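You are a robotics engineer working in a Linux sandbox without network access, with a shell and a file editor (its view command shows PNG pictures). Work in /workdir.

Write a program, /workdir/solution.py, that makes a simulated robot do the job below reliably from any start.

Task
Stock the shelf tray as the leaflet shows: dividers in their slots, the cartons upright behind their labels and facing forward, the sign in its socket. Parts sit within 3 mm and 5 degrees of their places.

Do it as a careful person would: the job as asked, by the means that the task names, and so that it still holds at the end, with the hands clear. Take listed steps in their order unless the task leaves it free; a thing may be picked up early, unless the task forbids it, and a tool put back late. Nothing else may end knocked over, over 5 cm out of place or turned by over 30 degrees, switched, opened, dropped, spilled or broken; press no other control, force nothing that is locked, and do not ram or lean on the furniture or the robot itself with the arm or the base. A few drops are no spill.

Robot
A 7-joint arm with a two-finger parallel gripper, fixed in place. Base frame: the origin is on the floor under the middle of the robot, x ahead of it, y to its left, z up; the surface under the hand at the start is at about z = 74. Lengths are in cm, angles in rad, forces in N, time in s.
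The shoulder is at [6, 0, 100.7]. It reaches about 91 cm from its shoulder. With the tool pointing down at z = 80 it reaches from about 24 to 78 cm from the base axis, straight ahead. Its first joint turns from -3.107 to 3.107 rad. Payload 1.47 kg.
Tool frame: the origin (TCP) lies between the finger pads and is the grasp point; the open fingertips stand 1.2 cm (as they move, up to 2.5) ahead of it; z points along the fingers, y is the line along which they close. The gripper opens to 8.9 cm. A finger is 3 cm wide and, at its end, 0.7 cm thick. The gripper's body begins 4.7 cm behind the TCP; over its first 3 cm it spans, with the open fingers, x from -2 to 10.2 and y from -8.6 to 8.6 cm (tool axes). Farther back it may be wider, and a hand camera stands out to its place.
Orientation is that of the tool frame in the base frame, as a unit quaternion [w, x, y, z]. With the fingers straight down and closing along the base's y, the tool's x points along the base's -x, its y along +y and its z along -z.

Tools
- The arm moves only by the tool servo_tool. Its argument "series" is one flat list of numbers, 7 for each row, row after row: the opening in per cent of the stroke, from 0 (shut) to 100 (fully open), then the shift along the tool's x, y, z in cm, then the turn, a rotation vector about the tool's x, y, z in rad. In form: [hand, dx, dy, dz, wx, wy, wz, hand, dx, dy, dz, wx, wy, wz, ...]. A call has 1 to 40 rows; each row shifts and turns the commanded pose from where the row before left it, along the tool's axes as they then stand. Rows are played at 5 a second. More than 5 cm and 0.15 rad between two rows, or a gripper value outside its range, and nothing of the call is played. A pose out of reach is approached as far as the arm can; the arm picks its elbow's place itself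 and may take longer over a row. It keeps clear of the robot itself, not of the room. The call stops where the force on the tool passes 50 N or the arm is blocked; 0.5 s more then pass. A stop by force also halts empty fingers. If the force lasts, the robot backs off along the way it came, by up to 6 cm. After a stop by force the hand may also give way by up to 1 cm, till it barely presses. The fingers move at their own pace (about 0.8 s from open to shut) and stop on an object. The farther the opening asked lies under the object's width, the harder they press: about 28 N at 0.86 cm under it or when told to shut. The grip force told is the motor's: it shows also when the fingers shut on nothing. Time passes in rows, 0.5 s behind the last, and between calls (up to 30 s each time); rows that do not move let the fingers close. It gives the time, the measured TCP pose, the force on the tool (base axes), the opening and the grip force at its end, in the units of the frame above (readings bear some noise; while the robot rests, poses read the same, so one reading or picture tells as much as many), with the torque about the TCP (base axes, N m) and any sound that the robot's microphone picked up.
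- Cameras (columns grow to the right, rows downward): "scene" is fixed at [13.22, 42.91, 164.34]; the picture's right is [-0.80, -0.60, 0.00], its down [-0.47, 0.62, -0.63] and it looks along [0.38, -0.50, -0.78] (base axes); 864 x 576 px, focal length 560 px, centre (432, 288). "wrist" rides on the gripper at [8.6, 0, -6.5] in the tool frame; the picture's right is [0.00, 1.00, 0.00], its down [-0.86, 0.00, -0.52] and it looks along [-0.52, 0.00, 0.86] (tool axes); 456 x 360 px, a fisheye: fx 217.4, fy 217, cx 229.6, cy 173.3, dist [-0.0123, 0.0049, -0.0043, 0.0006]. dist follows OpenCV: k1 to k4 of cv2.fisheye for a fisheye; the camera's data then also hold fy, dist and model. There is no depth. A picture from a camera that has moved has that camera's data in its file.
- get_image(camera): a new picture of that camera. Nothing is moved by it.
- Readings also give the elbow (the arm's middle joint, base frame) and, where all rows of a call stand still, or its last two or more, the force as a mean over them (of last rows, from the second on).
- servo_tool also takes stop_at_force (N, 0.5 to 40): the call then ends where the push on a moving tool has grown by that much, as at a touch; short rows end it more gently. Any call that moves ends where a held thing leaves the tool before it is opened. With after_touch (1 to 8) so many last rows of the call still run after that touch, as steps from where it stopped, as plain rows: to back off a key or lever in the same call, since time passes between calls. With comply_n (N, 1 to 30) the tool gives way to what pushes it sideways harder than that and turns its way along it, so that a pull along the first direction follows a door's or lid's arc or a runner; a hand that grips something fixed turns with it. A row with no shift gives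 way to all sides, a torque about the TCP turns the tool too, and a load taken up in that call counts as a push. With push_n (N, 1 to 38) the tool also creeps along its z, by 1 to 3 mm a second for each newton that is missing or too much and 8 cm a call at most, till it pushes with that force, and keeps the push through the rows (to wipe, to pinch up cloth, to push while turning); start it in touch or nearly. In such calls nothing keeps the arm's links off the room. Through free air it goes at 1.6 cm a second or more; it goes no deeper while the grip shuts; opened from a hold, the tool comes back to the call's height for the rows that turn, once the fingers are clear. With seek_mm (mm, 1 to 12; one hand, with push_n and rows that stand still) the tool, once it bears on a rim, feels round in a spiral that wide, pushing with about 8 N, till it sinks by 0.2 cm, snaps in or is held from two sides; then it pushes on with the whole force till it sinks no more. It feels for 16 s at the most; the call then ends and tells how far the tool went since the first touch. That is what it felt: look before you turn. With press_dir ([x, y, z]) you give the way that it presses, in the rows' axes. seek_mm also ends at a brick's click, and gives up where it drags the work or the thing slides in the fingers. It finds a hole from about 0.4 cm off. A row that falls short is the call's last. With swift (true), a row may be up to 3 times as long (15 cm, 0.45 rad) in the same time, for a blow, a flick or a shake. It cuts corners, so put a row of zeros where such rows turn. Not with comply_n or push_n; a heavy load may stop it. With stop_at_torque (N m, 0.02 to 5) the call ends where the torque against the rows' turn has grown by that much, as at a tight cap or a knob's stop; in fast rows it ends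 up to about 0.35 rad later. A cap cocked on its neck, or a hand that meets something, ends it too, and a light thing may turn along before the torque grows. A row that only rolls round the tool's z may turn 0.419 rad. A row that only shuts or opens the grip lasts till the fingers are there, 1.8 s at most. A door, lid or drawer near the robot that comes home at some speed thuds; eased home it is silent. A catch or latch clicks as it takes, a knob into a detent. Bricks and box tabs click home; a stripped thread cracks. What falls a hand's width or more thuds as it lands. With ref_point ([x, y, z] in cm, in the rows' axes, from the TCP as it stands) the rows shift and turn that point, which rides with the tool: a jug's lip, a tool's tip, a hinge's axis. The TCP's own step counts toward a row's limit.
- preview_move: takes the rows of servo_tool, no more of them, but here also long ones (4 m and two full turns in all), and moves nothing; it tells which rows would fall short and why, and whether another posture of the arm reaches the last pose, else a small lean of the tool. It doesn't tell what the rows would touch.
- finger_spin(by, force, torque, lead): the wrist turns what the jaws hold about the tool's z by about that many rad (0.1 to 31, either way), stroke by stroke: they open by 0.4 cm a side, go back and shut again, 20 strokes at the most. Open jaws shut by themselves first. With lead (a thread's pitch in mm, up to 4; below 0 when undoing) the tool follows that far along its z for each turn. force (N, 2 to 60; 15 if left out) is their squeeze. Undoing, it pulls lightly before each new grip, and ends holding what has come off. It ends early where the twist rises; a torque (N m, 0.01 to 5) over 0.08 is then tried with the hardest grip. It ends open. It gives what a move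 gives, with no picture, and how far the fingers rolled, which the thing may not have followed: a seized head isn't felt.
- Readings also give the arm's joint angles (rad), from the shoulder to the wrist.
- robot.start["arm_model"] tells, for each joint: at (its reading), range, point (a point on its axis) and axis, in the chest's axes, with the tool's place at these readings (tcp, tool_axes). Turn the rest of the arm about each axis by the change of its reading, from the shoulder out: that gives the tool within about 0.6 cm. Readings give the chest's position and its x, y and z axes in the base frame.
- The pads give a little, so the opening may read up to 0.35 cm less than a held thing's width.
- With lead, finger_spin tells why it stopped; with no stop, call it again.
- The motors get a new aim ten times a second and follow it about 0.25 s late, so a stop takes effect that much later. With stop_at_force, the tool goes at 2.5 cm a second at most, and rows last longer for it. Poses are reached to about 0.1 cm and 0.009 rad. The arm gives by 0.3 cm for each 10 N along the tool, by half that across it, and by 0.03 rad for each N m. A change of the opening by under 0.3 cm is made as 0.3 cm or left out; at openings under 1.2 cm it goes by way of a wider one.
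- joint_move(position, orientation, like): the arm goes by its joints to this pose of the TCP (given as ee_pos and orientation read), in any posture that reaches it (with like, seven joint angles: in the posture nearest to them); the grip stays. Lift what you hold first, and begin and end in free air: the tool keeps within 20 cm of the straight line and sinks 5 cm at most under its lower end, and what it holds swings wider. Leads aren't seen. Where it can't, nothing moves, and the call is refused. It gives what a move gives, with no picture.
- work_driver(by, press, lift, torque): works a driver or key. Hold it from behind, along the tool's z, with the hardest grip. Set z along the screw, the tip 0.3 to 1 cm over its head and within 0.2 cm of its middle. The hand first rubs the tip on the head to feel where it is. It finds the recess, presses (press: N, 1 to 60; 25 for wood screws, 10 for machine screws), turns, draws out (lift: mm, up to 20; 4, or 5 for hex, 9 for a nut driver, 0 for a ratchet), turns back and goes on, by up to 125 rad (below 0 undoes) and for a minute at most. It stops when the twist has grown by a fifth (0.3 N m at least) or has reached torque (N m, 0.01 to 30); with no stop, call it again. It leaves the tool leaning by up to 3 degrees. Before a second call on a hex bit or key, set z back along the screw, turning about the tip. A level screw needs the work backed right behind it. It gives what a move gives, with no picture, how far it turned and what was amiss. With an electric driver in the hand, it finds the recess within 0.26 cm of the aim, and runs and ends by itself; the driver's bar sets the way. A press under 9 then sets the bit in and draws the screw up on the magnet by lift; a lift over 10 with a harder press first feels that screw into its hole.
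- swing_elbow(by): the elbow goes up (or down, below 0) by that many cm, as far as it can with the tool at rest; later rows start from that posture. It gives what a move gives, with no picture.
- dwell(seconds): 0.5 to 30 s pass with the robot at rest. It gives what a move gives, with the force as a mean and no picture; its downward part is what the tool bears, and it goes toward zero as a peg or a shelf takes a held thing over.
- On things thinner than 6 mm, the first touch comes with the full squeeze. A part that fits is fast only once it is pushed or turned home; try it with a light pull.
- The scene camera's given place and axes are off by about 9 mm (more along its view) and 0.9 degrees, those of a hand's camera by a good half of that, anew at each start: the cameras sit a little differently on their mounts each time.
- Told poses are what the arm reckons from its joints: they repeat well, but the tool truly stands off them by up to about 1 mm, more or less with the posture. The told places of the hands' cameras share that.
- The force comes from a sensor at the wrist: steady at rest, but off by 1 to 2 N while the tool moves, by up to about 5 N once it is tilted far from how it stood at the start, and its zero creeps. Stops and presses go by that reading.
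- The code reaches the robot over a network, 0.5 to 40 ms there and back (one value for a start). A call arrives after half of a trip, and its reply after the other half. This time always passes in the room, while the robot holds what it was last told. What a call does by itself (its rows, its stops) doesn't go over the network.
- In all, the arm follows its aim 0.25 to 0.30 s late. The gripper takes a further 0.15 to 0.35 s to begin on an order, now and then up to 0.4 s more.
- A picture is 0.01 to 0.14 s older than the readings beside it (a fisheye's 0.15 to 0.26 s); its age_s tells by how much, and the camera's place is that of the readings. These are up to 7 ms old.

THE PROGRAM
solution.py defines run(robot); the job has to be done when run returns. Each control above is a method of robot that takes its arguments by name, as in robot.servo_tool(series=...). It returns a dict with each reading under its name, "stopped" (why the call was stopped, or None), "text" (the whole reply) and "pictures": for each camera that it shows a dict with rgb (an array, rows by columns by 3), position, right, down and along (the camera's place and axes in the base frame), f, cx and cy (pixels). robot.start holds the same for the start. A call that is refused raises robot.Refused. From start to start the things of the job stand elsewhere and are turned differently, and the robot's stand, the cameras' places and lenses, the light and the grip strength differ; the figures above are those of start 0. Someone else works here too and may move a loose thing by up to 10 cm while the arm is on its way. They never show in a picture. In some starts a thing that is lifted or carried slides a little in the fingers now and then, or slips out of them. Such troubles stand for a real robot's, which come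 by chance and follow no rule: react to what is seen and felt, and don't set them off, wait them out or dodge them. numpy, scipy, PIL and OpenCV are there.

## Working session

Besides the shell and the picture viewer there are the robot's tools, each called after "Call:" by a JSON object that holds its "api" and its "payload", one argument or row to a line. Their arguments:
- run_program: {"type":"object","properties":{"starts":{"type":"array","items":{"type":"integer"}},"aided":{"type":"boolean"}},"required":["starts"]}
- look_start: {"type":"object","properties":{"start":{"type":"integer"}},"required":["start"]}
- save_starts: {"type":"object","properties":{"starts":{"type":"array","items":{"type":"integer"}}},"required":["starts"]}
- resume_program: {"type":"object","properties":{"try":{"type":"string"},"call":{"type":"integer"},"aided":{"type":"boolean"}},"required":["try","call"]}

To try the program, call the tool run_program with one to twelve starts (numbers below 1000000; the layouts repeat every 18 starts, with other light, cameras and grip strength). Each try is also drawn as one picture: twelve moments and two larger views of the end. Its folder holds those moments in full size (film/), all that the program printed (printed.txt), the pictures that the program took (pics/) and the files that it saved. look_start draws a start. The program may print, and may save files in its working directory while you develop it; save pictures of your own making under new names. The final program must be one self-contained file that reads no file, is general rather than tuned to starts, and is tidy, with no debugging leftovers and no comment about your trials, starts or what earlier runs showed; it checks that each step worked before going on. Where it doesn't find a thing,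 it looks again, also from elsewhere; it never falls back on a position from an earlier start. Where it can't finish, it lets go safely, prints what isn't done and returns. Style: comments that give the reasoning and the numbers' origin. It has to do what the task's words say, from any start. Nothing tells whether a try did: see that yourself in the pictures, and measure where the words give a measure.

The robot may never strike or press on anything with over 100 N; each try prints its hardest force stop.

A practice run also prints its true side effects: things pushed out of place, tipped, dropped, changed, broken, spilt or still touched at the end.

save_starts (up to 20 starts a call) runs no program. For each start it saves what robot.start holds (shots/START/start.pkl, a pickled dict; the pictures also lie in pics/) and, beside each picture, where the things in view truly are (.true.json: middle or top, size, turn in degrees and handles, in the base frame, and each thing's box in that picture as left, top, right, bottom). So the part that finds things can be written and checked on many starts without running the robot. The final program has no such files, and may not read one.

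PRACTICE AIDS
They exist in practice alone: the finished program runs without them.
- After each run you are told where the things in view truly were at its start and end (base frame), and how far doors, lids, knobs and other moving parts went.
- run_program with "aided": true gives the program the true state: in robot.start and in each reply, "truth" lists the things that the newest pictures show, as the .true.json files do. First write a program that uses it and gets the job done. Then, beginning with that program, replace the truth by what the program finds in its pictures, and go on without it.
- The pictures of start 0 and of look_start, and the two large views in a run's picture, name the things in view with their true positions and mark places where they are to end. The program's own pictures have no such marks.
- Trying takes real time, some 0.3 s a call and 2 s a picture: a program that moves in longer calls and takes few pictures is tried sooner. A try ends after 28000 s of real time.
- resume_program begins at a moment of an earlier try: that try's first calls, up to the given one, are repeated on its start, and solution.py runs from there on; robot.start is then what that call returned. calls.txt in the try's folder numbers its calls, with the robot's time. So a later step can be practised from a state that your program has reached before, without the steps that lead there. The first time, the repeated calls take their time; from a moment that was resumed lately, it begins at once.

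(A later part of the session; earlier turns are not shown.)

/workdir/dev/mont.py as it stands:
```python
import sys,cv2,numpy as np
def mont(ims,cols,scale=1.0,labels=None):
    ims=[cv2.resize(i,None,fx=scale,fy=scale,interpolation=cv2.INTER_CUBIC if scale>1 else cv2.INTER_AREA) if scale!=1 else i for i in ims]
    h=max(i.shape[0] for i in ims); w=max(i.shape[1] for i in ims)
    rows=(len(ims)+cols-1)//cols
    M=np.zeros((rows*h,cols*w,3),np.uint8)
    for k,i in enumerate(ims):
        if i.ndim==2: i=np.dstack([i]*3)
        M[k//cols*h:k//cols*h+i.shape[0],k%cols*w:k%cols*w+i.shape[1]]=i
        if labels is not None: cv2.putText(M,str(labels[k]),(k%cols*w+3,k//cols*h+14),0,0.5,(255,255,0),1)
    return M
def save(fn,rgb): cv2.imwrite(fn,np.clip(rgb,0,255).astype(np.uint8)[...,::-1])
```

```bash
cd /workdir && cat src/c_vision.py
```

```text
# ------------------------------------------------------------------ vision

def sample(image, uv, how=cv2.INTER_LINEAR):
    flat = uv.reshape(-1, 2).astype(np.float32)
    rows = -(-len(flat) // 1024)  # cv2.remap takes no very long rows
    grid = np.resize(flat, (max(rows, 1), 1024, 2))
    values = cv2.remap(image, grid[..., 0], grid[..., 1], how)
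    return values.reshape(-1, *image.shape[2:])[:len(flat)].reshape(uv.shape[:-1] + image.shape[2:])


def level_grid(x0, x1, y0, y1, z, step):
    x, y = np.meshgrid(np.arange(x0, x1, step), np.arange(y0, y1, step), indexing="ij")
    return np.dstack([x, y, np.full_like(x, z)])


def shades(ratio):
    """Brightness, red-green and yellow-blue; hue counts double, as glare spares it."""
    mix = np.array([[1 / 3, 2, 0], [1 / 3, -2, 1.5], [1 / 3, 0, -1.5]], np.float32)
    return ratio @ mix


class View:
    """A picture of the hand's fisheye camera, with the pose it was taken from."""

    def __init__(self, picture, tool, opening, mount):
        self.picture, self.tool = picture, tool
        self.told = np.eye(4)
        axes = np.array([picture[k] for k in ("right", "down", "along")]).T
        self.told[:3, :3] = Rotation.from_matrix(axes).as_matrix()
        self.told[:3, 3] = picture["position"]
        self.remount(mount)
        self.hand = carry_boxes(tool, hand_boxes(opening, camera=False)[:-1])
        rgb = picture["rgb"].astype(np.float32)
        rows, columns = np.indices(rgb.shape[:2])
        # The image circle ends near 1.07 focal lengths; the rim is dark and soft.
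        usable = np.hypot(columns - picture["cx"], rows - picture["cy"]) < 1.02 * picture["f"]
        self.usable = np.pad(usable[5:-5, 5:-5], 5).astype(np.float32)
        # The table fills most of the work area, so the median there is its colour.
        spots = level_grid(28, 80, -60, 60, TABLE, 1.5).reshape(-1, 3)
        seen = sample(rgb, self.project(spots[self.sees(spots)]))
        self.ratio = rgb / np.median(seen if len(seen) > 50 else rgb[usable], axis=0)
        self.shades = shades(self.ratio)

    def remount(self, mount):
        """`mount`: how the camera truly sits, as a screw from its told pose."""
        camera = self.told @ screw(mount)
        self.eye, self.axes = camera[:3, 3], camera[:3, :3]

    def project(self, points):
        p, local = self.picture, (points - self.eye) @ self.axes
        off = np.hypot(local[..., 0], local[..., 1]) + 1e-9
        angle = np.arctan2(off, local[..., 2])
        bent = angle * np.polyval([*p["dist"][::-1], 1], np.minimum(angle, 1.3) ** 2)
        return local[..., :2] * (bent / off)[..., None] * (p["f"], p["fy"]) + (p["cx"], p["cy"])

    def sees(self, points, others=join()):
        ok = sample(self.usable, self.project(points)) > 0.99
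        ok[ok] = ~screened(points[ok], self.eye, join(self.hand, others), 0.15)
        return ok

    def edges_of(self, kind, T, others):
        """The model's edge points in sight: indices, pixels, directions across."""
        points = apply(T, kind.points)
        index = np.flatnonzero(self.sees(points, others))
        index = index[~screened(points[index], self.eye, carry_boxes(T, kind.boxes), -0.02)]
        uv = self.project(points[index])
        way = self.project(points[index] + 0.01 * kind.ways[index] @ T[:3, :3].T) - uv
        way /= np.linalg.norm(way, axis=1, keepdims=True) + 1e-12
        return index, uv, way[:, ::-1] * (-1, 1)

    def contrast(self, uv, across, reach):
        """Colour change per pixel on lines across edges, in quarter pixel steps."""
        steps = np.arange(-reach - 2, reach + 2.1, 0.25)
        along = across[:, ::-1] * (1, -1)
        lines = uv[:, None] + across[:, None] * steps[:, None]
        colour = sum(sample(self.ratio, lines + k * along[:, None], cv2.INTER_CUBIC)
                     for k in (-1.5, -0.5, 0.5, 1.5))
        return steps, np.linalg.norm(gaussian_filter1d(colour, 2.5, axis=1, order=1), axis=2)

    def snap(self, uv, across, reach):
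        """How far across each point a clear edge lies; nan where there is none."""
        steps, change = self.contrast(uv, across, reach)
        left, middle, right = change[:, :-2], change[:, 1:-1], change[:, 2:]
        steps = steps[1:-1]
        # Grain changes the colour by some 0.02 per pixel.
        peaks = middle * ((middle >= left) & (middle > right) & (middle > 0.04) & (abs(steps) <= reach))
        best = (peaks * np.exp(-(steps / reach) ** 2)).argmax(1)
        a, b, c, peak = (v[np.arange(len(uv)), best] for v in (left, middle, right, peaks))
        shift = steps[best] + 0.125 * (a - c) / np.minimum(a - 2 * b + c, -1e-9)
        return np.where(peak > 0, shift, np.nan)


def gather_edges(view, kind, T, others, reach):
    """Pairs of model points and the picture's edges next to them."""
    index, uv, across = view.edges_of(kind, T, others)
    shift = view.snap(uv, across, reach) if len(index) else np.zeros(0)
    ok = ~np.isnan(shift)
    return kind.points[index[ok]], (uv + across * shift[:, None])[ok], across[ok], len(index)


def fit_edges(kind, place, free, views, others, reaches=(4, 2.5, 1.5)):
    """Fit the pose `place(x)` to the pictures; x are `free` numbers, each expected within about 1.

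    Gives the pose and the share of the model's edges that the pictures bear out.
    """
    x = np.zeros(free)
    for reach in reaches:
        found = [gather_edges(v, kind, place(x), others, reach) for v in views]

        def misfit(x):
            T = place(x)
            off = [((v.project(apply(T, p)) - uv) * across).sum(1)
                   for v, (p, uv, across, _) in zip(views, found)]
            return np.concatenate([*off, x])

        result = least_squares(misfit, x, loss="cauchy", f_scale=reach / 3, max_nfev=8)
        x = result.x
    borne_out = (abs(result.fun[:-free]) < 0.8).sum()
    return place(x), borne_out / max(sum(f[3] for f in found), 20)


def on_table(thing):
    """Poses near the thing's own that keep it resting: shift and turn (by 10 cm of arc)."""
    spot, rest = thing.spot, thing.rest.T
    return lambda x: spot @ screw([x[0], x[1], 0, 0, 0, x[2] / 10]) @ rest


def best_start(kind, place, starts, views, others, blur):
    """Of many trial poses, the one whose edges best meet those in the pictures."""
    poses = np.array([place(x) for x in starts])
    score = np.zeros(len(poses))
    for view in views:
        index, _, across = view.edges_of(kind, place(0 * starts[0]), others)
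        smooth = cv2.GaussianBlur(view.ratio, (0, 0), 1.0)
        gx, gy = (cv2.Sobel(smooth, -1, *d, scale=1 / 8) for d in ((1, 0), (0, 1)))
        tensor = np.dstack([(gx * gx).sum(2), (2 * gx * gy).sum(2), (gy * gy).sum(2)])
        tensor /= tensor[..., :1] + tensor[..., 2:] + 0.04 ** 2  # faint and strong edges alike
        tensor = cv2.GaussianBlur(tensor, (0, 0), blur)
        points = kind.points[index] @ poses[:, :3, :3].transpose(0, 2, 1) + poses[:, None, :3, 3]
        x, y = across.T
        # Change across the edge counts for it, change along it against.
        facing = np.c_[x * x - y * y, 2 * x * y, y * y - x * x]
        score += (sample(tensor, view.project(points)) * facing).sum((1, 2))
    best = starts[score.argmax()]
    return lambda x: place(best + x)


def likeness(thing, view, others):
    """How well the paint on top matches (1 at best), or None if it can't be seen."""
    rest, r = thing.rest, thing.rest.radius
    grid = level_grid(-r, r, -r, r, rest.height, max(0.2, r / 40)).reshape(-1, 3)
    colour, weight = rest.template(grid[:, 0], grid[:, 1])
    points, wanted, weight = apply(thing.spot, grid[weight > 0]), shades(colour[weight > 0]), weight[weight > 0]
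    way = view.eye - points.mean(0)
    if way[2] < 0.55 * np.linalg.norm(way) or np.linalg.norm(way) > 55:
        return None
    ok = view.sees(points, others)
    if weight[ok].sum() < 0.7 * weight.sum():
        return None
    seen, wanted, weight = sample(view.shades, view.project(points[ok])), wanted[ok], weight[ok]
    weight = weight / weight.sum()
    for values in (seen, wanted):
        values[:, 0] -= weight @ values[:, 0]
    return similarity(weight @ (seen * wanted).sum(1), weight @ (seen ** 2).sum(1),
                      weight @ (wanted ** 2).sum(1))


def similarity(product, seen, wanted):
    """A correlation that also marks down a pattern much fainter than the wanted one."""
    return product / np.sqrt((np.maximum(seen, 0) + 0.1 * wanted) * wanted / 1.1)


def mean_likeness(thing, views, others):
    scores = [s for s in (likeness(thing, v, others) for v in views) if s is not None]
    return np.mean(scores) if scores else None


def candidates(kind, rest, views, count):
    """Likely poses: the paint is sought in the views' mean picture of its plane.

    What lies in that plane comes out sharp there, all else is smeared.
    """
    step = 0.3 if rest.radius < 10 else 0.5
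    grid = level_grid(15, 100, -75, 75, TABLE + rest.height, step)
    points = grid.reshape(-1, 3)
    total, weights = np.zeros((len(points), 3)), np.zeros(len(points))
    for view in views:
        way = view.eye - points
        steep = way[:, 2] / np.linalg.norm(way, axis=1)
        ok = steep > 0.55
        ok[ok] = view.sees(points[ok])
        total[ok] += sample(view.shades, view.project(points[ok])) * steep[ok, None] ** 4
        weights[ok] += steep[ok] ** 4
    seen = (total / (weights[:, None] + 1e-9)).reshape(grid.shape).astype(np.float32)
    unseen = (weights == 0).reshape(grid.shape[:2]).astype(np.float32)
    energy = (seen ** 2).sum(2)
    n = int(rest.radius / step) + 1
    x, y = np.meshgrid(*[np.arange(-n, n + 1) * step] * 2, indexing="ij")
    best, best_yaw = np.zeros(energy.shape), np.zeros(energy.shape)
    for yaw in np.arange(-rest.turn / 2, rest.turn / 2, 2 * step / rest.radius):
        c, s = np.cos(yaw), np.sin(yaw)
        colour, weight = rest.template(c * x + s * y, c * y - s * x)
        weight /= weight.sum()
        wanted = shades(colour)
        wanted[..., 0] -= (weight * wanted[..., 0]).sum()
        product = sum(cv2.filter2D(seen[..., k], -1, weight * wanted[..., k]) for k in range(3))
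        spread = cv2.filter2D(energy, -1, weight) - cv2.filter2D(seen[..., 0], -1, weight) ** 2
        score = similarity(product, spread, (weight * (wanted ** 2).sum(2)).sum())
        best_yaw[score > best] = yaw
        best = np.maximum(best, score)
    best[cv2.dilate(unseen, np.ones((9, 9))) > 0] = 0
    i, j = np.nonzero((best == maximum_filter(best, int(3 / step))) & (best > 0.3))
    order = np.argsort(-best[i, j])[:count]
    return [Thing(kind, pose(*grid[a, b, :2], TABLE, best_yaw[a, b]) @ rest.T, rest)
            for a, b in zip(i[order], j[order])]


def near_views(thing, views, count=4):
    """The nearest views that have the thing in sight."""
    middle = thing.boxes[:, 0].mean(0)
    views = [v for v in views if v.sees(apply(thing.T, thing.kind.points)).mean() > 0.4]
    return sorted(views, key=lambda v: np.linalg.norm(v.eye - middle))[:count]


def settle(thing, views, others):
    """Refit a resting thing; gives the share of its edges that are borne out.

    That is over 0.55 where the thing is, and under 0.45 where it is not.
    """
    views = near_views(thing, views)
    if not views:
        return 0.0
    place = on_table(thing)
    T, share = fit_edges(thing.kind, place, 3, views, others)
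    if share < 0.7 or max(thing.kind.size[:2]) > 8:  # a long thing matches well even if off along itself
        spans = [np.arange(-7, 8) if size > 8 else np.arange(-3, 4) for size in (*thing.kind.size[:2], 0)]
        starts = 0.3 * np.array(list(itertools.product(*spans)))
        wide = fit_edges(thing.kind, best_start(thing.kind, place, starts, views, others, 1.5), 3, views, others)
        T, share = wide if wide[1] > share + 0.02 else (T, share)
    thing.T = T
    return share


def calibrate(tray, views, others, mount):
    """Fit the camera's seat on the hand together with the tray's pose.

    The tray stands still while the hand turns, which shows the seat's error;
    the known table height fixes the part of it along the tool.
    """
    place, x = on_table(tray), np.r_[0, 0, 0, mount]
    doubt = np.array([9, 9, 9, 0.5, 0.5, 0.5, 0.01, 0.01, 0.01])  # told errors: 5 mm, 0.5 degrees
    for reach in (10, 7, 5, 3, 2, 1.5):
        found = [gather_edges(v, TRAY, place(x), others, reach) for v in views]

        def misfit(x):
            T, off = place(x), []
            for view, (p, uv, across, _) in zip(views, found):
                view.remount(x[3:])
                off.append(((view.project(apply(T, p)) - uv) * across).sum(1))
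            return np.concatenate([*off, x / doubt])

        x = least_squares(misfit, x, loss="cauchy", f_scale=reach / 3, x_scale=doubt.clip(0, 0.5), max_nfev=12).x
        off = misfit(x)[:-9]
    tray.T = place(x)
    return x[3:], (abs(off) < 0.8).sum() / max(sum(f[3] for f in found), 20)


def find_leaflet(tray, views):
    """Seek the board behind the tray by its white margin on the darker table."""
    rim = [(y, 0, 0, 1) for y in range(-18, 19, 4)]
    rim += [(21 * s, z, -s, 0) for s in (-1, 1) for z in range(2, 20, 4)]
    trials = np.array([tray.spot @ pose(x, y, 0, yaw * DEG) for x in np.arange(12, 34, 1.0)
                       for y in np.arange(-18, 19, 1.5) for yaw in range(-36, 37, 3)])
    score = np.zeros(len(trials))
    for view in views:
        sides = []
        for inward in (0.9, -1.5):
            points = apply(BOARD, [(0, y + inward * dy, z + inward * dz) for y, z, dy, dz in rim])
            uv = view.project(points @ trials[:, :3, :3].transpose(0, 2, 1) + trials[:, None, :3, 3])
            clear = (sample(view.usable, uv) > 0.99) & (uv[..., 1] < view.picture["cy"] + 25)  # over the fingers
            sides.append(np.where(clear, sample(view.shades[..., 0].copy(), uv), np.nan))
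        score += np.nansum(np.tanh((sides[0] - sides[1]) / 0.3), axis=1)
    leaflet = Thing(LEAFLET, trials[score.argmax()])
    leaflet.T, share = fit_edges(LEAFLET, on_table(leaflet), 3, views, join(), (9, 6, 4, 2))
    return leaflet, share


def honeycomb(carton, views, others):
    """Votes for (above 0) or against the cough carton facing as it is thought to.

    Its lid looks alike both ways round, but only its front has the yellow honeycomb.
    """
    width, _, height = carton.kind.size
    patch = [(-width / 2, y, height - z) for y in np.linspace(-1.2, 1.2, 5) for z in np.linspace(2.4, 5.2, 6)]
    votes = 0.0
    for view, side in itertools.product(views, (1, -1)):
        points = apply(carton.T, np.multiply(patch, (side, 1, 1)))
        way = view.eye - points.mean(0)
        frontal = -side * way @ carton.T[:3, 0] / np.linalg.norm(way)
        ok = view.sees(points, others)
        if frontal > 0.2 and ok.mean() > 0.5:
            red, _, blue = sample(view.ratio, view.project(points[ok])).mean(0)
            # (red - blue) / (red + blue) is near 0.35 on the honeycomb and 0.03 on plain card.
            votes += side * frontal * np.clip(((red - blue) / (red + blue) - 0.17) / 0.12, -1, 1)
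    return votes
```

```bash
cd /workdir && cat src/d_arm.py src/e_scene.py
```

```text
# --------------------------------------------------------------------- arm

class Trouble(Exception):
    """Things are not as they were thought to be; the table must be looked over anew."""


def tool_pose(reply):
    T = pose(*reply["ee_pos"])
    T[:3, :3] = Rotation.from_quat(np.roll(reply["orientation"], -1)).as_matrix()
    return T


class Joints:
    """The arm's geometry, to know beforehand what it reaches."""

    def __init__(self, start):
        model, chest = start["arm_model"], pose(*start["chest position"])
        chest[:3, :3] = np.transpose(start["chest axes"])
        tool = pose(*model["tcp"])
        tool[:3, :3] = np.transpose(model["tool_axes"])
        self.at, self.tool = np.array(model["at"]), chest @ tool
        self.points = apply(chest, model["point"])
        self.axes = np.array(model["axis"]) @ chest[:3, :3].T
        self.axes /= np.linalg.norm(self.axes, axis=1, keepdims=True)
        self.low, self.high = np.transpose(model["range"]) + [[0.2], [-0.2]]
        self.low[3] = 0.65  # with a straighter elbow the arm follows badly

    def forward(self, angles):
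        T, points, axes = np.eye(4), [], []
        for point, axis, turn in zip(self.points, self.axes, angles - self.at):
            points.append(apply(T, point))
            axes.append(T[:3, :3] @ axis)
            joint = screw([0, 0, 0, *(axis * turn)])
            joint[:3, 3] = point - joint[:3, :3] @ point
            T = T @ joint
        return T @ self.tool, np.array(points), np.array(axes)

    def bearing(self, T):
        """Direction and distance of a pose from the first joint's axis."""
        x, y = T[:2, 3] - self.points[0, :2]
        return np.arctan2(y, x), np.hypot(x, y)

    def solve(self, T):
        """Joint angles for a tool pose with the elbow up, or None."""
        azimuth = self.bearing(T)[0]
        angles = np.array([azimuth, 0.3, 0, 1.5, 0, 1.2, wrap(azimuth - hand_yaw(T))])
        for _ in range(20):
            now, points, axes = self.forward(angles)
            turn = cv2.Rodrigues(T[:3, :3] @ now[:3, :3].T)[0].ravel()
            miss = np.r_[T[:3, 3] - now[:3, 3], 30 * turn]
            if np.linalg.norm(miss) < 0.1:
                angles[6] = wrap(angles[6])
                return angles if ((angles > self.low) & (angles < self.high)).all() else None
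            slope = np.c_[np.cross(axes, now[:3, 3] - points), 30 * axes]
            slope[2] = 0  # the upper arm stays unrolled
            step = np.linalg.solve(slope @ slope.T + np.eye(7), slope @ miss)
            angles += step / max(1, abs(step).max() / 0.6)
        return None

    def links(self, angles):
        """Boxes round the forearm and the wrist."""
        tool, points, _ = self.forward(angles)
        return join(rod(points[3], points[5], 5.5), rod(points[5], apply(tool, (0, 0, -25)), 5))


class Arm:
    """Moves the tool. Rows add to the pose last commanded, so that is kept as `aim`."""

    STROKE = 8.9

    def __init__(self, robot):
        self.robot, self.joints = robot, Joints(robot.start)
        self.note(robot.start)
        self.aim, self.asked = self.tool, self.STROKE

    def note(self, reply):
        self.tool, self.opening = tool_pose(reply), reply["grip_width"]
        self.angles, self.elbow = np.array(reply["joint angles"]), reply["elbow"]
        return reply

    def play(self, poses, **options):
        """Go through these poses, one per row; gives the reason for a stop, if any."""
        for first in range(0, len(poses), 40):
            series = []
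            for T in poses[first:first + 40]:
                series += [100 * (self.asked / self.STROKE), *unscrew(inv(self.aim) @ T)]
                self.aim = T
            stopped = self.note(self.robot.servo_tool(series=[float(v) for v in series], **options))["stopped"]
            shift, turn = apart(self.aim, self.tool)
            if stopped or shift > 0.8 or turn > 0.05:
                self.aim = self.tool
                return stopped or "fell short"
        return None

    def follow(self, poses):
        stopped = self.play(poses)
        if stopped:
            raise Trouble(f"the arm stopped: {stopped}")

    def steer(self, target, within, point=(0, 0, 0)):
        """Come to a near pose, so that `point` (tool frame) is `within` so much of its plumb line.

        The joints stick until the aim is about 1 mm ahead, so what is missing is added to it.
        """
        self.follow(glide(self.aim, target, 1.5))
        for _ in range(4):
            miss = (apply(target, point) - apply(self.tool, point)) * (1, 1, 0)
            turn = unscrew(inv(self.tool) @ target)[3:]
            turn *= np.linalg.norm(turn) > 0.6 * DEG
            if np.linalg.norm(miss) < within and not turn.any():
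                break
            about = pose(*point)
            self.aim = pose(*(-0.6 * miss)) @ target @ about @ screw([0, 0, 0, *(-0.6 * turn)]) @ inv(about)
            self.follow([target])

    def feel(self, target, force=5):
        """Go to the target unless something is touched first; gives the way that is left.

        A stop acts 0.25 s late and the arm gives 0.3 cm per 10 N, so at 1 to 1.7 cm/s
        a touch ends 8 to 14 N over the force asked for.
        """
        step = np.clip(apart(self.aim, target)[0] / 38, 0.2, 0.34)
        stopped = self.play(glide(self.aim, target, step, ease=False), stop_at_force=force)
        return np.linalg.norm(target[:3, 3] - self.tool[:3, 3]) if stopped else 0.0

    def rise(self, height):
        self.follow(glide(self.aim, raised(self.aim, height), 2))

    def grip(self, opening):
        self.asked = float(np.clip(opening, 0, self.STROKE))
        self.play([self.aim])

    def picture(self):
        # A picture is up to 0.26 s older than the readings, so the arm rests first.
        self.note(self.robot.dwell(seconds=0.5))
        return self.robot.get_image(camera="wrist")["pictures"]["wrist"]

    def is_free(self, T, boxes, obstacles, margin):
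        """Can the tool stand at T with these boxes, and the arm, clear of the obstacles?"""
        if gap(carry_boxes(T, boxes), obstacles, margin) < margin:
            return False
        angles = self.joints.solve(T)
        return angles is not None and gap(self.joints.links(angles), obstacles) > 1

    def travel(self, target, obstacles, load=join(), margin=1.5):
        """Up, across at the least height that is clear, and down to the target."""
        angles = self.joints.solve(target)
        if angles is None:
            raise Trouble("a pose is out of reach")
        # The last joint can't turn all the way round, which decides the way to turn.
        sweep = self.joints.bearing(target)[0] - self.joints.bearing(self.aim)[0] - angles[6] + self.angles[6]
        sweep += wrap(hand_yaw(target) - hand_yaw(self.aim) - sweep)
        boxes, start = join(hand_boxes(self.asked if len(load) == 0 else self.opening), load), self.aim
        for lift, bow in itertools.product((0, 2, 4, 6, 9, 12, 15, 19), (0, 8, 16)):
            height = max(start[2, 3], target[2, 3]) + lift
            first, last = (raised(T, height - T[2, 3]) for T in (start, target))
            across = glide(first, last, 4 - bow / 8, sweep)
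            length = np.linalg.norm(last[:2, 3] - first[:2, 3]) + 1e-6
            for T in across:  # bowed toward the robot, the way leads round the leaflet
                T[0, 3] -= min(bow, length / 2) * np.sin(np.pi * np.linalg.norm(T[:2, 3] - first[:2, 3]) / length)
            if gap(swept(boxes, [first, *across]), obstacles, margin) >= margin:
                break
        else:
            raise Trouble("no way is free")
        up, down = (glide(a, b, 2.5) if apart(a, b)[0] > 0.01 else [] for a, b in ((start, first), (last, target)))
        self.follow(up + across + down)
        if self.elbow[2] < self.joints.forward(angles)[1][3, 2] - 1.5:  # rows let it drift to the side
            self.note(self.robot.swing_elbow(by=25))


# ------------------------------------------------------------------- scene

GROUND = box(10, 120, -90, 90, TABLE - 5, TABLE)
HIGH = TABLE + 29  # the leaflet, at 26.5, is the tallest thing


class Scene:
    """What stands where, kept up to date with the hand camera."""

    def __init__(self, arm):
        self.arm, self.mount = arm, np.zeros(6)
        self.tray, self.leaflet, self.parts = None, None, []
        self.surveys = 0

    def boxes(self, *but):
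        return join(*(t.boxes for t in (self.tray, self.leaflet, *self.parts) if t and t not in but))

    def missing(self, kind):
        return kind.count - sum(t.kind is kind for t in self.parts)

    def look(self):
        picture = self.arm.picture()
        return View(picture, self.arm.tool, self.arm.opening, self.mount)

    def tour(self, poses):
        """Pictures from those of the poses that the open hand can get to."""
        views, obstacles = [], self.boxes()
        for T in poses:
            if self.arm.is_free(T, hand_boxes(Arm.STROKE), obstacles, 3):
                self.arm.travel(T, obstacles)
                if self.arm.asked < Arm.STROKE:
                    self.arm.grip(Arm.STROKE)
                views.append(self.look())
        return views

    def overview(self):
        """Two arcs of views that cover the arm's reach; each time from new places."""
        self.surveys += 1
        shift, (x, y, _) = 11 * np.sin(2.4 * (self.surveys - 1)), self.arm.joints.points[0]
        poses = []
        for reach, tilt, azimuths in ((56, 35, (-44, -22, 0, 22, 44)), (42, 8, (48, 24, 0, -24, -48))):
            for azimuth in (np.add(azimuths, shift)) * DEG:
                poses.append(hand_pose(x + reach * np.cos(azimuth), y + reach * np.sin(azimuth),
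                                       HIGH, azimuth, tilt * DEG))
        return self.tour(poses)

    def round_about(self, xy, height, yaws, tilt=10 * DEG):
        """Poses from which the camera looks at a spot of the table from these sides."""
        poses = []
        for yaw in yaws:
            T = hand_pose(0, 0, TABLE + height, yaw, tilt)
            eye, along = apply(T, (8.6, 0, -6.5)), T[:3, :3] @ (-0.52, 0, 0.86)  # as the camera is mounted
            T[:2, 3] = xy - (eye + along * (TABLE + 4 - eye[2]) / along[2])[:2]
            poses.append(T)
        return poses

    def survey(self):
        """Look the table over: find the tray and the leaflet, and account for every part."""
        views = self.overview()
        tray = self.tray and Thing(TRAY, self.tray.T)
        moved = not tray or settle(tray, views, self.boxes(self.tray)) < 0.4 or apart(tray.T, self.tray.T)[0] > 0.4
        if moved:
            self.find_tray(views)
        leaflet, share = find_leaflet(self.tray, views)
        if share > 0.5:
            self.leaflet = leaflet
        elif not self.leaflet:
            raise Trouble("the leaflet was not found")
        # Cartons hide the dividers in the tray, and hem them in.
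        stocked = any(t.home is not None for t in self.parts if t.kind in CARTONS) and not moved
        self.parts = [t for t in self.parts
                      if (stocked and t.kind is DIVIDER and t.home is not None) or self.confirm(t, views, tolerant=True)]
        self.search(views)
        if moved:  # close views with the hand turned far round pin down the camera's seat
            close = self.tour(self.round_about(self.tray.xy, 22, np.array([-140, -70, 0, 70, 140]) * DEG))
            self.seat_camera(self.tray, close + near_views(self.tray, views), views + close)
            views += close
            for thing in self.parts:
                settle(thing, views, self.boxes(thing))
        self.search(views)
        for thing in self.parts:
            if thing.kind is COUGH and not thing.faced:
                self.find_front(thing, views)

    def seat_camera(self, tray, views, all_views):
        mount, share = calibrate(tray, views, self.boxes(self.tray), self.mount)
        if share > 0.6:
            self.tray, self.mount = tray, mount
        for view in all_views:
            view.remount(self.mount)
        return share > 0.6

    def find_tray(self, views):
        for tray in candidates(TRAY, TRAY.rests[0], views, 4):
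            near = near_views(tray, views, 7)
            if near and self.seat_camera(tray, near, views):
                return
        raise Trouble("the tray was not found")

    def floor_under(self, thing):
        """Height of what a thing stands on: the table, or the floor of the tray."""
        x, y, _ = apply(inv(self.tray.T), thing.spot[:3, 3])
        return TABLE + FLOOR * ((abs(x) < 8.3 and abs(y) < 14.6) or np.hypot(x - SOCKET, y) < 1)

    def score(self, thing, views):
        """Refit a thing; gives how well its edges and its paint agree, each up to 1."""
        others = self.boxes(thing)
        share = settle(thing, views, others)
        paint = mean_likeness(thing, near_views(thing, views), others)
        # The paint is matched with a rim of bare table round it, which it lacks in the tray.
        if paint is None or self.floor_under(thing) > TABLE:
            paint = 0.6 + 0.2 * (paint or 0)
        return share, paint

    def confirm(self, thing, views, tolerant=False):
        """Is it still about there? If `tolerant`, an earlier, closer fit is kept."""
        before = thing.T
        share, paint = self.score(thing, views)
        good = share > 0.5 and paint > 0.3
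        shift, turn = apart(before, thing.T)
        if not good or (tolerant and shift < 0.3 and turn < 4 * DEG):
            thing.T = before
        return good

    def search(self, views):
        """Seek the parts that are not accounted for, the best matches first."""
        found = []
        for kind in (k for k in PARTS if self.missing(k)):
            guesses = [Thing(kind, self.tray.T @ P) for P in places(kind)]
            for rest in kind.rests:
                guesses += candidates(kind, rest, views, kind.count + 3)
            for thing in guesses:
                thing.T = raised(thing.T, self.floor_under(thing) - thing.spot[2, 3])
                if gap(thing.boxes, self.boxes()) > -1:
                    found.append((*self.score(thing, views), thing))
        for share, paint, thing in sorted(found, key=lambda f: -f[0] * f[1]):
            if share > 0.55 and share * paint > 0.42 and self.missing(thing.kind):
                if gap(thing.boxes, self.boxes()) > -0.3:
                    self.parts.append(thing)

    def find_front(self, carton, views):
        votes = honeycomb(carton, views, self.boxes(carton))
        yaws = heading(carton.spot) + np.array([0, 180, 40, 220, -40, 140]) * DEG
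        for T in self.round_about(carton.xy, 21, yaws, 0):
            if abs(votes) < 0.4:
                votes += honeycomb(carton, self.tour([T]), self.boxes(carton))
        if votes < 0:
            carton.T = carton.T @ pose(yaw=np.pi)
            carton.rest = carton.kind.rests[0]
        carton.faced = abs(votes) >= 0.4

    def check_round(self, view, middle, but):
        """Make sure that the parts in plain sight near a spot have not been moved."""
        for thing in self.parts:
            others = self.boxes(thing)
            if thing is not but and thing.home is None and np.linalg.norm(thing.xy - middle) < 15:
                paint = likeness(thing, view, others)
                if paint is not None and paint < 0.62 and not self.confirm(thing, [view]):
                    raise Trouble(f"a {thing.kind.name} is not where it was")

    def check_tray(self, view):
        """Its pose is best known from the close views of the survey; only see that it still holds."""
        others = self.boxes(self.tray)
        if len(view.edges_of(TRAY, self.tray.T, others)[0]) > 150:
            T, share = fit_edges(TRAY, on_table(self.tray), 3, [view], others)
            if share < 0.35 or apart(T, self.tray.T)[0] > 0.4:
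                raise Trouble("the tray is not where it was")
```

```bash
cd /workdir && cat src/f_plan.py src/g_job.py
```

```text
# ---------------------------------------------------------------- planning

Grasp = namedtuple("Grasp", "T width cost")  # T: the tool in the thing's frame
Move = namedtuple("Move", "cost thing grasp opening goal")
RELEASE = 0.5  # extra opening for letting go; two rows of cartons are only 1.75 apart


@functools.lru_cache(None)
def grasps(kind):
    """All ways to take a thing, with the pads 1.4 cm past the point of the pinch."""
    found = []
    for (frame, width, cost), yaw, tilt in itertools.product(kind.pinches, (0, np.pi), range(-180, 180, 12)):
        T = frame @ hand_pose(0, 0, 0, yaw, tilt * DEG) @ pose(z=1.4 - fingertip(width))
        if gap(carry_boxes(T, hand_boxes(width + RELEASE)), kind.boxes) > 0.2:
            found.append(Grasp(T, width, cost))
    return found


class Planner:
    """Chooses how to take a thing and where to put it, so that the hand touches nothing else."""

    def __init__(self, scene):
        self.scene, self.arm = scene, scene.arm
        self.area = None

    def room(self, T, opening, obstacles):
        """The hand's least clearance on its way straight down to T."""
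        return gap(swept(hand_boxes(opening), [raised(T, h) for h in (0, 3, 6, 10)]), obstacles, 1.0)

    def reaches(self, T, obstacles):
        """Both T and the carrying height over it must be in reach."""
        return all(self.arm.is_free(raised(T, h), join(), obstacles, 0) for h in (0, 14))

    def best_move(self, thing, goals, without=()):
        """The best way to bring a thing to one of the goals, or None."""
        obstacles = join(self.scene.boxes(thing, *without), GROUND)
        loose = join(*(t.boxes for t in self.scene.parts if t is not thing and t not in without))
        goals = [G for G in goals if gap(carry_boxes(G, thing.kind.boxes), loose) > -0.05]
        options = []
        for grasp, goal in itertools.product(grasps(thing.kind), goals):
            leans = np.array([lean(T @ grasp.T) for T in (thing.T, goal)])
            if leans.max() < 62 * DEG:
                options.append((grasp.cost + (leans ** 2).sum() * 2, grasp, goal))
        best = None
        for cost, grasp, goal in sorted(options, key=lambda option: option[0]):
            if best and cost >= best.cost:
                break
            pick, put = thing.T @ grasp.T, goal @ grasp.T
            room = self.room(put, grasp.width + RELEASE, obstacles)
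            if room < 0.15:
                continue
            # Open as wide as leaves the fingers as much room outside as inside.
            slack, outside = max(((s, self.room(pick, grasp.width + 2 * s, obstacles))
                                  for s in (1.1, 0.75, 0.5, 0.3)), key=min)
            cost += 3 * (1 - min(slack, outside)) + 2 * max(0, 0.6 - room)
            # The camera sees best from the far side, and the wrist is then far from its limit.
            cost += 0.2 * (1 - np.cos(heading(put)))
            if outside >= 0.25 and (not best or cost < best.cost):
                if self.reaches(pick, obstacles) and self.reaches(put, obstacles):
                    best = Move(cost, thing, grasp, grasp.width + 2 * slack, goal)
        return best

    def free_spots(self, thing):
        """Roomy spots within easy reach. The table is known to lie between the things found."""
        if self.area is None:
            feet = corners(self.scene.boxes(self.scene.leaflet)).reshape(-1, 3)
            self.area = ConvexHull(feet[feet[:, 2] < TABLE + 1, :2]).equations
        spots = level_grid(25, 75, -60, 60, TABLE, 2.5).reshape(-1, 3)
        spots = spots[(spots[:, :2] @ self.area[:, :2].T + self.area[:, 2]).max(1) < -2.5]
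        obstacles, post = self.scene.boxes(thing), box(0, 0.1, 0, 0.1, 0, 15)
        ranked = []
        for spot in (pose(*s) for s in spots):
            room = gap(carry_boxes(spot, post), obstacles, 8)
            if room > 4.5 and 28 < self.arm.joints.bearing(spot)[1] < 62:
                ranked.append((0.04 * np.linalg.norm(spot[:2, 3] - thing.xy) - room, spot))
        chosen = []
        for _, spot in sorted(ranked, key=lambda r: r[0]):
            if all(apart(spot, other)[0] > 6 for other in chosen):
                chosen.append(spot)
        return chosen[:6]

    def park(self, thing, wanted=lambda parked: True):
        """A move to a free spot, upright, such that `wanted` holds of the thing standing there."""
        turns = sorted(range(-180, 180, 30), key=abs)
        for spot, turn in itertools.product(self.free_spots(thing), turns):
            goal = spot @ pose(yaw=turn * DEG)
            if gap(carry_boxes(goal, thing.kind.boxes), self.scene.boxes(thing)) > 1.5:
                move = self.best_move(thing, [goal])
                if move and wanted(Thing(thing.kind, goal)):
                    return move
        return None

    def next_move(self, things, goals, movable):
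        """Bring one of the things to a goal; failing that, make that possible."""
        moves = [m for m in (self.best_move(t, goals) for t in things) if m]
        if moves:
            return min(moves, key=lambda m: m.cost)
        for thing in things:  # turn it on a free spot, to take it anew
            move = self.park(thing, lambda parked, thing=thing: self.best_move(parked, goals, [thing]))
            if move:
                return move
        spots = [t.xy for t in things] + [G[:2, 3] for G in goals]
        for blocker in sorted((t for t in movable if t not in things),
                              key=lambda t: np.linalg.norm(spots - t.xy, axis=1).min())[:6]:
            if any(self.best_move(t, goals, [blocker]) for t in things):
                move = self.park(blocker, lambda parked: np.linalg.norm(spots - parked.xy, axis=1).min() > 12)
                if move:
                    return move
        return None


# --------------------------------------------------------------------- job

def in_hand(kind, held, view, others):
    """Refit the pose of a held thing in the tool frame: it may have slid between the pads.

    Often only its top is in sight, which tells its pitch poorly, so a large change is
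    believed only if the picture clearly calls for it.
    """
    def placer(shift, pitch):  # the pads leave it little play but along their faces
        scale = np.array([shift, 0.05, shift, 0.15 * DEG, pitch, 0.15 * DEG])
        return lambda x: view.tool @ screw(x * scale) @ held

    T, share = fit_edges(kind, placer(0.3, 0.5 * DEG), 6, [view], others)
    starts = np.array([(x, 0, z, 0, pitch, 0) for x in np.arange(-2, 2.1, 0.4)
                       for z in np.arange(-1.2, 5.5, 0.4) for pitch in np.arange(-15, 16)])
    slid = fit_edges(kind, best_start(kind, placer(0.5, 2 * DEG), starts, [view], others, 1.5), 6, [view], others)
    if slid[1] > share + 0.12:
        T, share = slid
    return inv(view.tool) @ T, share


class Job:
    def __init__(self, robot):
        self.arm = Arm(robot)
        self.scene = Scene(self.arm)
        self.planner = Planner(self.scene)
        self.holding = None

    def goals(self, kind):
        return [self.scene.tray.T @ P for P in places(kind)]

    def review(self, thing, within):
        """Note whether a thing sits in one of its places; the task allows 3 mm and 5 degrees."""
        thing.home = None
        for number, goal in enumerate(self.goals(thing.kind)):
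            for G in alike(thing.kind, goal):
                shift, turn = apart(thing.T, G)
                if shift < within and turn < 3.5 * DEG:
                    thing.home = number

    def open_places(self, kind):
        taken = {t.home for t in self.scene.parts if t.kind is kind}
        return [n for n in range(kind.count) if n not in taken]

    def take(self, move):
        """Look at the thing from just over it, go down, and grip."""
        arm, scene, thing = self.arm, self.scene, move.thing
        planned = thing.T
        if arm.tool[2, 3] > TABLE + 20 or move.opening < arm.asked:
            arm.grip(move.opening)
        arm.travel(raised(thing.T @ move.grasp.T, 6), scene.boxes())
        arm.grip(move.opening)
        view = scene.look()
        if not scene.confirm(thing, [view]):
            raise Trouble(f"the {thing.kind.name} is not where it was")
        scene.check_round(view, thing.xy, thing)
        shift, turn = apart(planned, thing.T)
        if shift > 0.4 or turn > 4 * DEG:
            return False  # the plan no longer fits
        pick = thing.T @ move.grasp.T
        arm.steer(raised(pick, 4), 0.15)
        if arm.feel(pick) > 0.3:
            arm.rise(5)
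            raise Trouble(f"the fingers met something on their way to the {thing.kind.name}")
        arm.grip(move.grasp.width - 0.9)  # from 0.86 under the width on they press with full force
        if abs(arm.opening - move.grasp.width) > 0.4:
            arm.grip(move.opening)
            arm.rise(6)
            raise Trouble(f"the fingers did not find the {thing.kind.name}")
        # The pads centre it and turn it square to themselves.
        held = screw(unscrew(inv(arm.tool) @ pick) * (1, 0, 1, 0, 1, 0)) @ inv(move.grasp.T)
        self.holding = (thing, move.grasp, held)
        return True

    def look_in_hand(self):
        """Refit the held thing and the tray; gives the thing's pose in the tool frame."""
        (thing, grasp, held), scene = self.holding, self.scene
        view = scene.look()
        if abs(self.arm.opening - grasp.width) > 0.4:
            raise Trouble(f"the {thing.kind.name} slipped out")
        fitted, share = in_hand(thing.kind, held, view, scene.boxes(thing))
        held = fitted if share > 0.4 else held
        thing.T, self.holding = view.tool @ held, (thing, grasp, held)
        scene.check_tray(view)
        return held

    def lower(self, goal, force):
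        """Go down in two legs, with a look before each; did the thing come to the floor?"""
        arm, (thing, grasp, _) = self.arm, self.holding
        # The second look is from just over where it gets tight: the socket's rim, the tray's
        # walls, or for a carton the floor. The last leg aims past the floor and ends by touch.
        for height, within in (({SIGN: 2.3, DIVIDER: 3.1}.get(thing.kind, 0.5), 0.1), (-0.4, 0.05)):
            held = self.look_in_hand()
            target = goal @ inv(held)
            if self.planner.room(target, grasp.width + RELEASE, self.scene.boxes(thing)) < 0:
                raise Trouble(f"the {thing.kind.name} has slid too far in the fingers")
            arm.steer(raised(target, max(thing.T[2, 3] - goal[2, 3], height, 0.3)), within, held[:3, 3])
            if arm.feel(raised(target, height), force) + height > max(height, 0) + 0.25:
                return False
        return True

    def put(self, goal):
        """Carry the held thing over the goal, set it down and look how it stands."""
        arm, scene, (thing, grasp, held) = self.arm, self.scene, self.holding
        load, obstacles = carry_boxes(held, thing.kind.boxes), scene.boxes(thing)
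        # Until it is looked at again it may hang up to 2.5 cm lower.
        hover = next(raised(goal, h) for h in np.arange(5.0, 30)
                     if gap(carry_boxes(raised(goal, h), thing.kind.boxes), obstacles) >= 2.5)
        arm.travel(hover @ inv(held), obstacles, load, 2.4)
        for force in (5, 5, 10, 15):
            if self.lower(goal, force):
                break
            arm.rise(1.5)
        else:
            raise Trouble(f"the {thing.kind.name} does not go down to its place")
        thing.T, thing.rest = goal, thing.kind.rests[0]
        self.review(thing, 0.01)
        self.let_go(grasp.width)
        if not scene.confirm(thing, [scene.look()]):
            raise Trouble(f"the {thing.kind.name} does not stand where it was put")
        self.review(thing, 0.22)

    def let_go(self, width):
        self.arm.grip(max(width + RELEASE, 1.6))  # under 1.2 the fingers would open wider first
        self.holding = None
        self.arm.rise(7)

    def step(self):
        """Do the next move in the leaflet's order; False if none is left."""
        kind = next((k for k in PARTS if self.open_places(k)), None)
        if kind is None:
            return False
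        loose, numbers = [t for t in self.scene.parts if t.home is None], self.open_places(kind)
        things = [t for t in loose if t.kind is kind]
        if not things:
            raise Trouble(f"a {kind.name} was not found")
        if kind in CARTONS and len(numbers) > 1:
            numbers = [n for n in numbers if n < 2]
        goals = [self.goals(kind)[n] for n in numbers]
        move = self.planner.next_move(things, [A for G in goals for A in alike(kind, G)], loose)
        if move is None:
            raise Trouble(f"no way was found to place a {kind.name}")
        if self.take(move):
            self.put(move.goal)
        return True

    def do(self):
        troubles, fresh = 0, False
        for _ in range(60):
            try:
                if not fresh:
                    self.scene.survey()
                    for thing in self.scene.parts:
                        self.review(thing, 0.27)
                    fresh = True
                if not self.step():
                    break
            except Trouble as trouble:
                print(trouble)
                fresh, troubles = False, troubles + 1
                if self.holding:
                    self.let_go(self.holding[1].width)
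                if troubles > 3:
                    break


def run(robot):
    Job(robot).do()
```

```bash
cd /workdir && cat dev/debug.py dev/lib.py sum.sh lg.sh; ls runs; ls runs/010_start4 | head -20; nproc; free -g
```

```text
# ======== development logging (never in the final file) ========
import pickle, time, traceback
np.set_printoptions(precision=2, suppress=True, linewidth=170)
_LOG = open('log.txt', 'w'); _VIEWS = []; _S = {}
def L(*a):
    print(f"[{_S.get('n',0)} t={_S.get('t',0):.0f} cpu={time.process_time():.0f}]", *a, file=_LOG, flush=True)
def _p(T): return f"({T[0,3]:.2f},{T[1,3]:.2f},{T[2,3]:.2f} y{heading(T)/DEG:.1f} l{min(lean(T),np.pi-lean(T))/DEG:.1f})"
class _Robot:
    def __init__(s, r): s.r = r; s.start = r.start; s.Refused = r.Refused
    def __getattr__(s, name):
        f = getattr(s.r, name)
        def g(**k):
            r = f(**k); _S['n'] = _S.get('n', 0) + 1; _S['t'] = r.get('t') or _S.get('t', 0)
            if r.get('truth'): _S['truth'] = r['truth']
            if name != 'get_image': _S['last'] = r
            if name == 'swing_elbow': L('   swing', r['ee_pos'], np.array(r['joint angles']), r['stopped'])
            if name == 'servo_tool':
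                L('   servo', len(k['series']) // 7, 'F' if 'stop_at_force' in k else '', r['ee_pos'], 'f', r['ft_force'], 'g', r['grip_width'], r['grip_force'], 'q', np.array(r['joint angles']), r['stopped'] or '', 'SOUND' + r['text'].split('sound')[1][:60] if 'sound' in r['text'] else '')
            return r
        return g
def _wrap(cls, name, before=None, after=None):
    f = getattr(cls, name)
    def g(*a, **k):
        if before: before(*a, **k)
        r = f(*a, **k)
        if after: after(r, *a, **k)
        return r
    setattr(cls, name, g)
def _state(sc): return [(t.kind.name, t.T.copy(), t.kind.rests.index(t.rest)) for t in (sc.tray, sc.leaflet, *sc.parts) if t]
def _look(v, sc):
    _VIEWS.append(dict(pic=v.picture, tool=v.tool, opening=sc.arm.opening, mount=sc.mount.copy(), state=_state(sc), truth=_S.get('truth'), n=_S['n'])); _S['truth'] = None
    L('  view', len(_VIEWS) - 1)
def _err(t):
    tr = _VIEWS[-1]['truth'] or []
    c = apply(t.T, (0, 0, t.kind.size[2] / 2))
    e = [(*(c - q['centre']), wrap(heading(t.T) - (q['yaw'] + 90) * DEG) / DEG) for q in tr if t.kind.name in q['name'] and np.linalg.norm(c - q['centre']) < 3]
    return 'err' + str(np.array(e[0])) if e else ''
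_wrap(Scene, 'look', after=_look)
_wrap(Scene, 'survey', after=lambda r, s: L('SURVEY', 'tray', _p(s.tray.T), 'mount', s.mount[:3], s.mount[3:] / DEG, 'missing', [k.name for k in PARTS if s.missing(k)], '\n', *[f'{t.kind.name[:5]}{t.kind.rests.index(t.rest)}{_p(t.T)}' for t in s.parts]))
_wrap(Scene, 'score', after=lambda r, s, t, v: L('  score', t.kind.name[:5], t.kind.rests.index(t.rest), f'{r[0]:.2f} {r[1]:.2f}', _p(t.T), _err(t) if len(v) == 1 else '') if len(v) == 1 or (t in s.parts and r[0] < .6) or (t not in s.parts and r[0] * r[1] > .3) else 0)
_wrap(Scene, 'check_tray', after=lambda r, s, v: 0)
_wrap(Job, 'take', before=lambda j, m: L('MOVE', m.thing.kind.name, _p(m.thing.T), '->', _p(inv(j.scene.tray.T) @ m.goal), f'cost {m.cost:.2f} open {m.opening:.1f} grasp', _p(m.grasp.T)))
_wrap(Job, 'lower', after=lambda r, j, g, f: L('  lower', r, (inv(g) @ j.arm.tool @ j.holding[2])[:3, 3]))
_wrap(Job, 'put', after=lambda r, j, g: L('  placed', *[(t.home, (inv(g) @ t.T)[:2, 3]) for t in j.scene.parts if apart(t.T, g)[0] < 2]))
_ih = in_hand
def in_hand(kind, held, view, others):
    _VIEWS[-1]['held'] = (kind.name, held); r = _ih(kind, held, view, others); d = unscrew(r[0] @ inv(held))
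    L('  inhand', f'{r[1]:.2f}', d[:3], d[3:] / DEG, _err(Thing(kind, view.tool @ r[0]))); return r
_ti = Trouble.__init__
def _tinit(s, m): L('TROUBLE', m); _ti(s, m)
Trouble.__init__ = _tinit
_run = run
def run(robot):
    try: _run(_Robot(robot))
    except Exception: L(traceback.format_exc()); print(traceback.format_exc()[-600:])
    finally:
        L('END'); pickle.dump(dict(views=_VIEWS, start={k: v for k, v in robot.start.items() if k != 'pictures'}), open('views.pkl', 'wb'))
import sys,pickle,glob,time,json
sys.path.insert(0,'/workdir/dev')
from mont import *
exec(''.join(open(f).read() for f in sorted(glob.glob('/workdir/src/[a-y]_*.py'))))
np.set_printoptions(precision=2,suppress=True,linewidth=170)
def toolT(ee):
    T=np.eye(4); q=ee[1]; T[:3,:3]=Rotation.from_quat([*q[1:],q[0]]).as_matrix(); T[:3,3]=ee[0]; return T
def oldviews(run):
    L=[p for p in pickle.load(open(f'/workdir/runs/{run}/log.pkl','rb')) if p['cam']=='wrist']
    T={}
    for p in L:
        for t in p.get('truth') or []: T[tuple(t['centre'])]=t
    return [View(p,toolT(p['ee']),p['grip'],np.zeros(6)) for p in L],list(T.values())
def draw(v,things,k=2,hand=False):
    im=cv2.resize(v.picture['rgb'],None,fx=k,fy=k,interpolation=cv2.INTER_CUBIC)
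    for t in things:
        _,uv,_=v.edges_of(t.kind,t.T,boxes_of(things,t))
        for u,w in ((uv+.5)*k-.5).round().astype(int): cv2.circle(im,(int(u),int(w)),1,(255,0,0),-1)
    if hand:
        for a,b in box_edges(v.hand):
            uv=((v.project(np.linspace(a,b,12))+.5)*k-.5).round().astype(np.int32); cv2.polylines(im,[uv],False,(0,255,0),1)
    return im
KINDS={k.name:k for k in (TRAY,LEAFLET)+PARTS}
_C={}
def load(run):
    if run not in _C: _C[run]=pickle.load(open(f'/workdir/runs/{run}/views.pkl','rb'))
    return _C[run]
def getview(run,i):
    d=load(run)['views'][i]; v=View(d['pic'],d['tool'],d['opening'],d['mount']); v.d=d
    v.things=[Thing(KINDS[n],T.copy(),KINDS[n].rests[r]) for n,T,r in d['state']]; return v
def show(items,cols=3,k=1,overlay=False,fn='/workdir/pics/a.png'):
    ims=[]
    for run,i in items:
        v=getview(run,i); ims.append(draw(v,v.things if overlay else [],k)[:int(310*k)])
    save(fn,mont(ims,cols,1,[f'{r[-7:]} {i}' for r,i in items]))
#!/bin/bash
for r in /workdir/runs/$1*; do echo "== $(basename $r) moves $(grep -c MOVE $r/log.txt) $(tail -1 $r/log.txt)"; grep -E -e 'TROUBLE|SOUND|lower False|Error|left the' $r/log.txt | sed 's/ cpu=[0-9]*//' | cut -c1-200 | head -${2:-12}; done
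#!/bin/bash
# lg.sh run from to [pattern to drop]
awk -v a=$2 -v b=$3 -F'[][ ]' '$2+0>=a && $2+0<=b' /workdir/runs/$1/log.txt | grep -v -E "${4:-XXXX}" | sed -e 's/ cpu=[0-9]*//' -e 's/ q \[.*\] / /' | cut -c1-${5:-150}
002_start15
003_start15
004_start5
005_start5
006_start0
006_start1
006_start2
006_start3
007_start0
008_start0
009_start1
009_start2
009_start3
009_start5
010_start10
010_start4
010_start6
010_start7
010_start8
010_start9
calls.txt
film
film.png
log.txt
pics
printed.txt
solution.py
views.pkl
2
               total        used        free      shared  buff/cache   available
Mem:               3           0           2           0           0           3
Swap:              0           0           0
```

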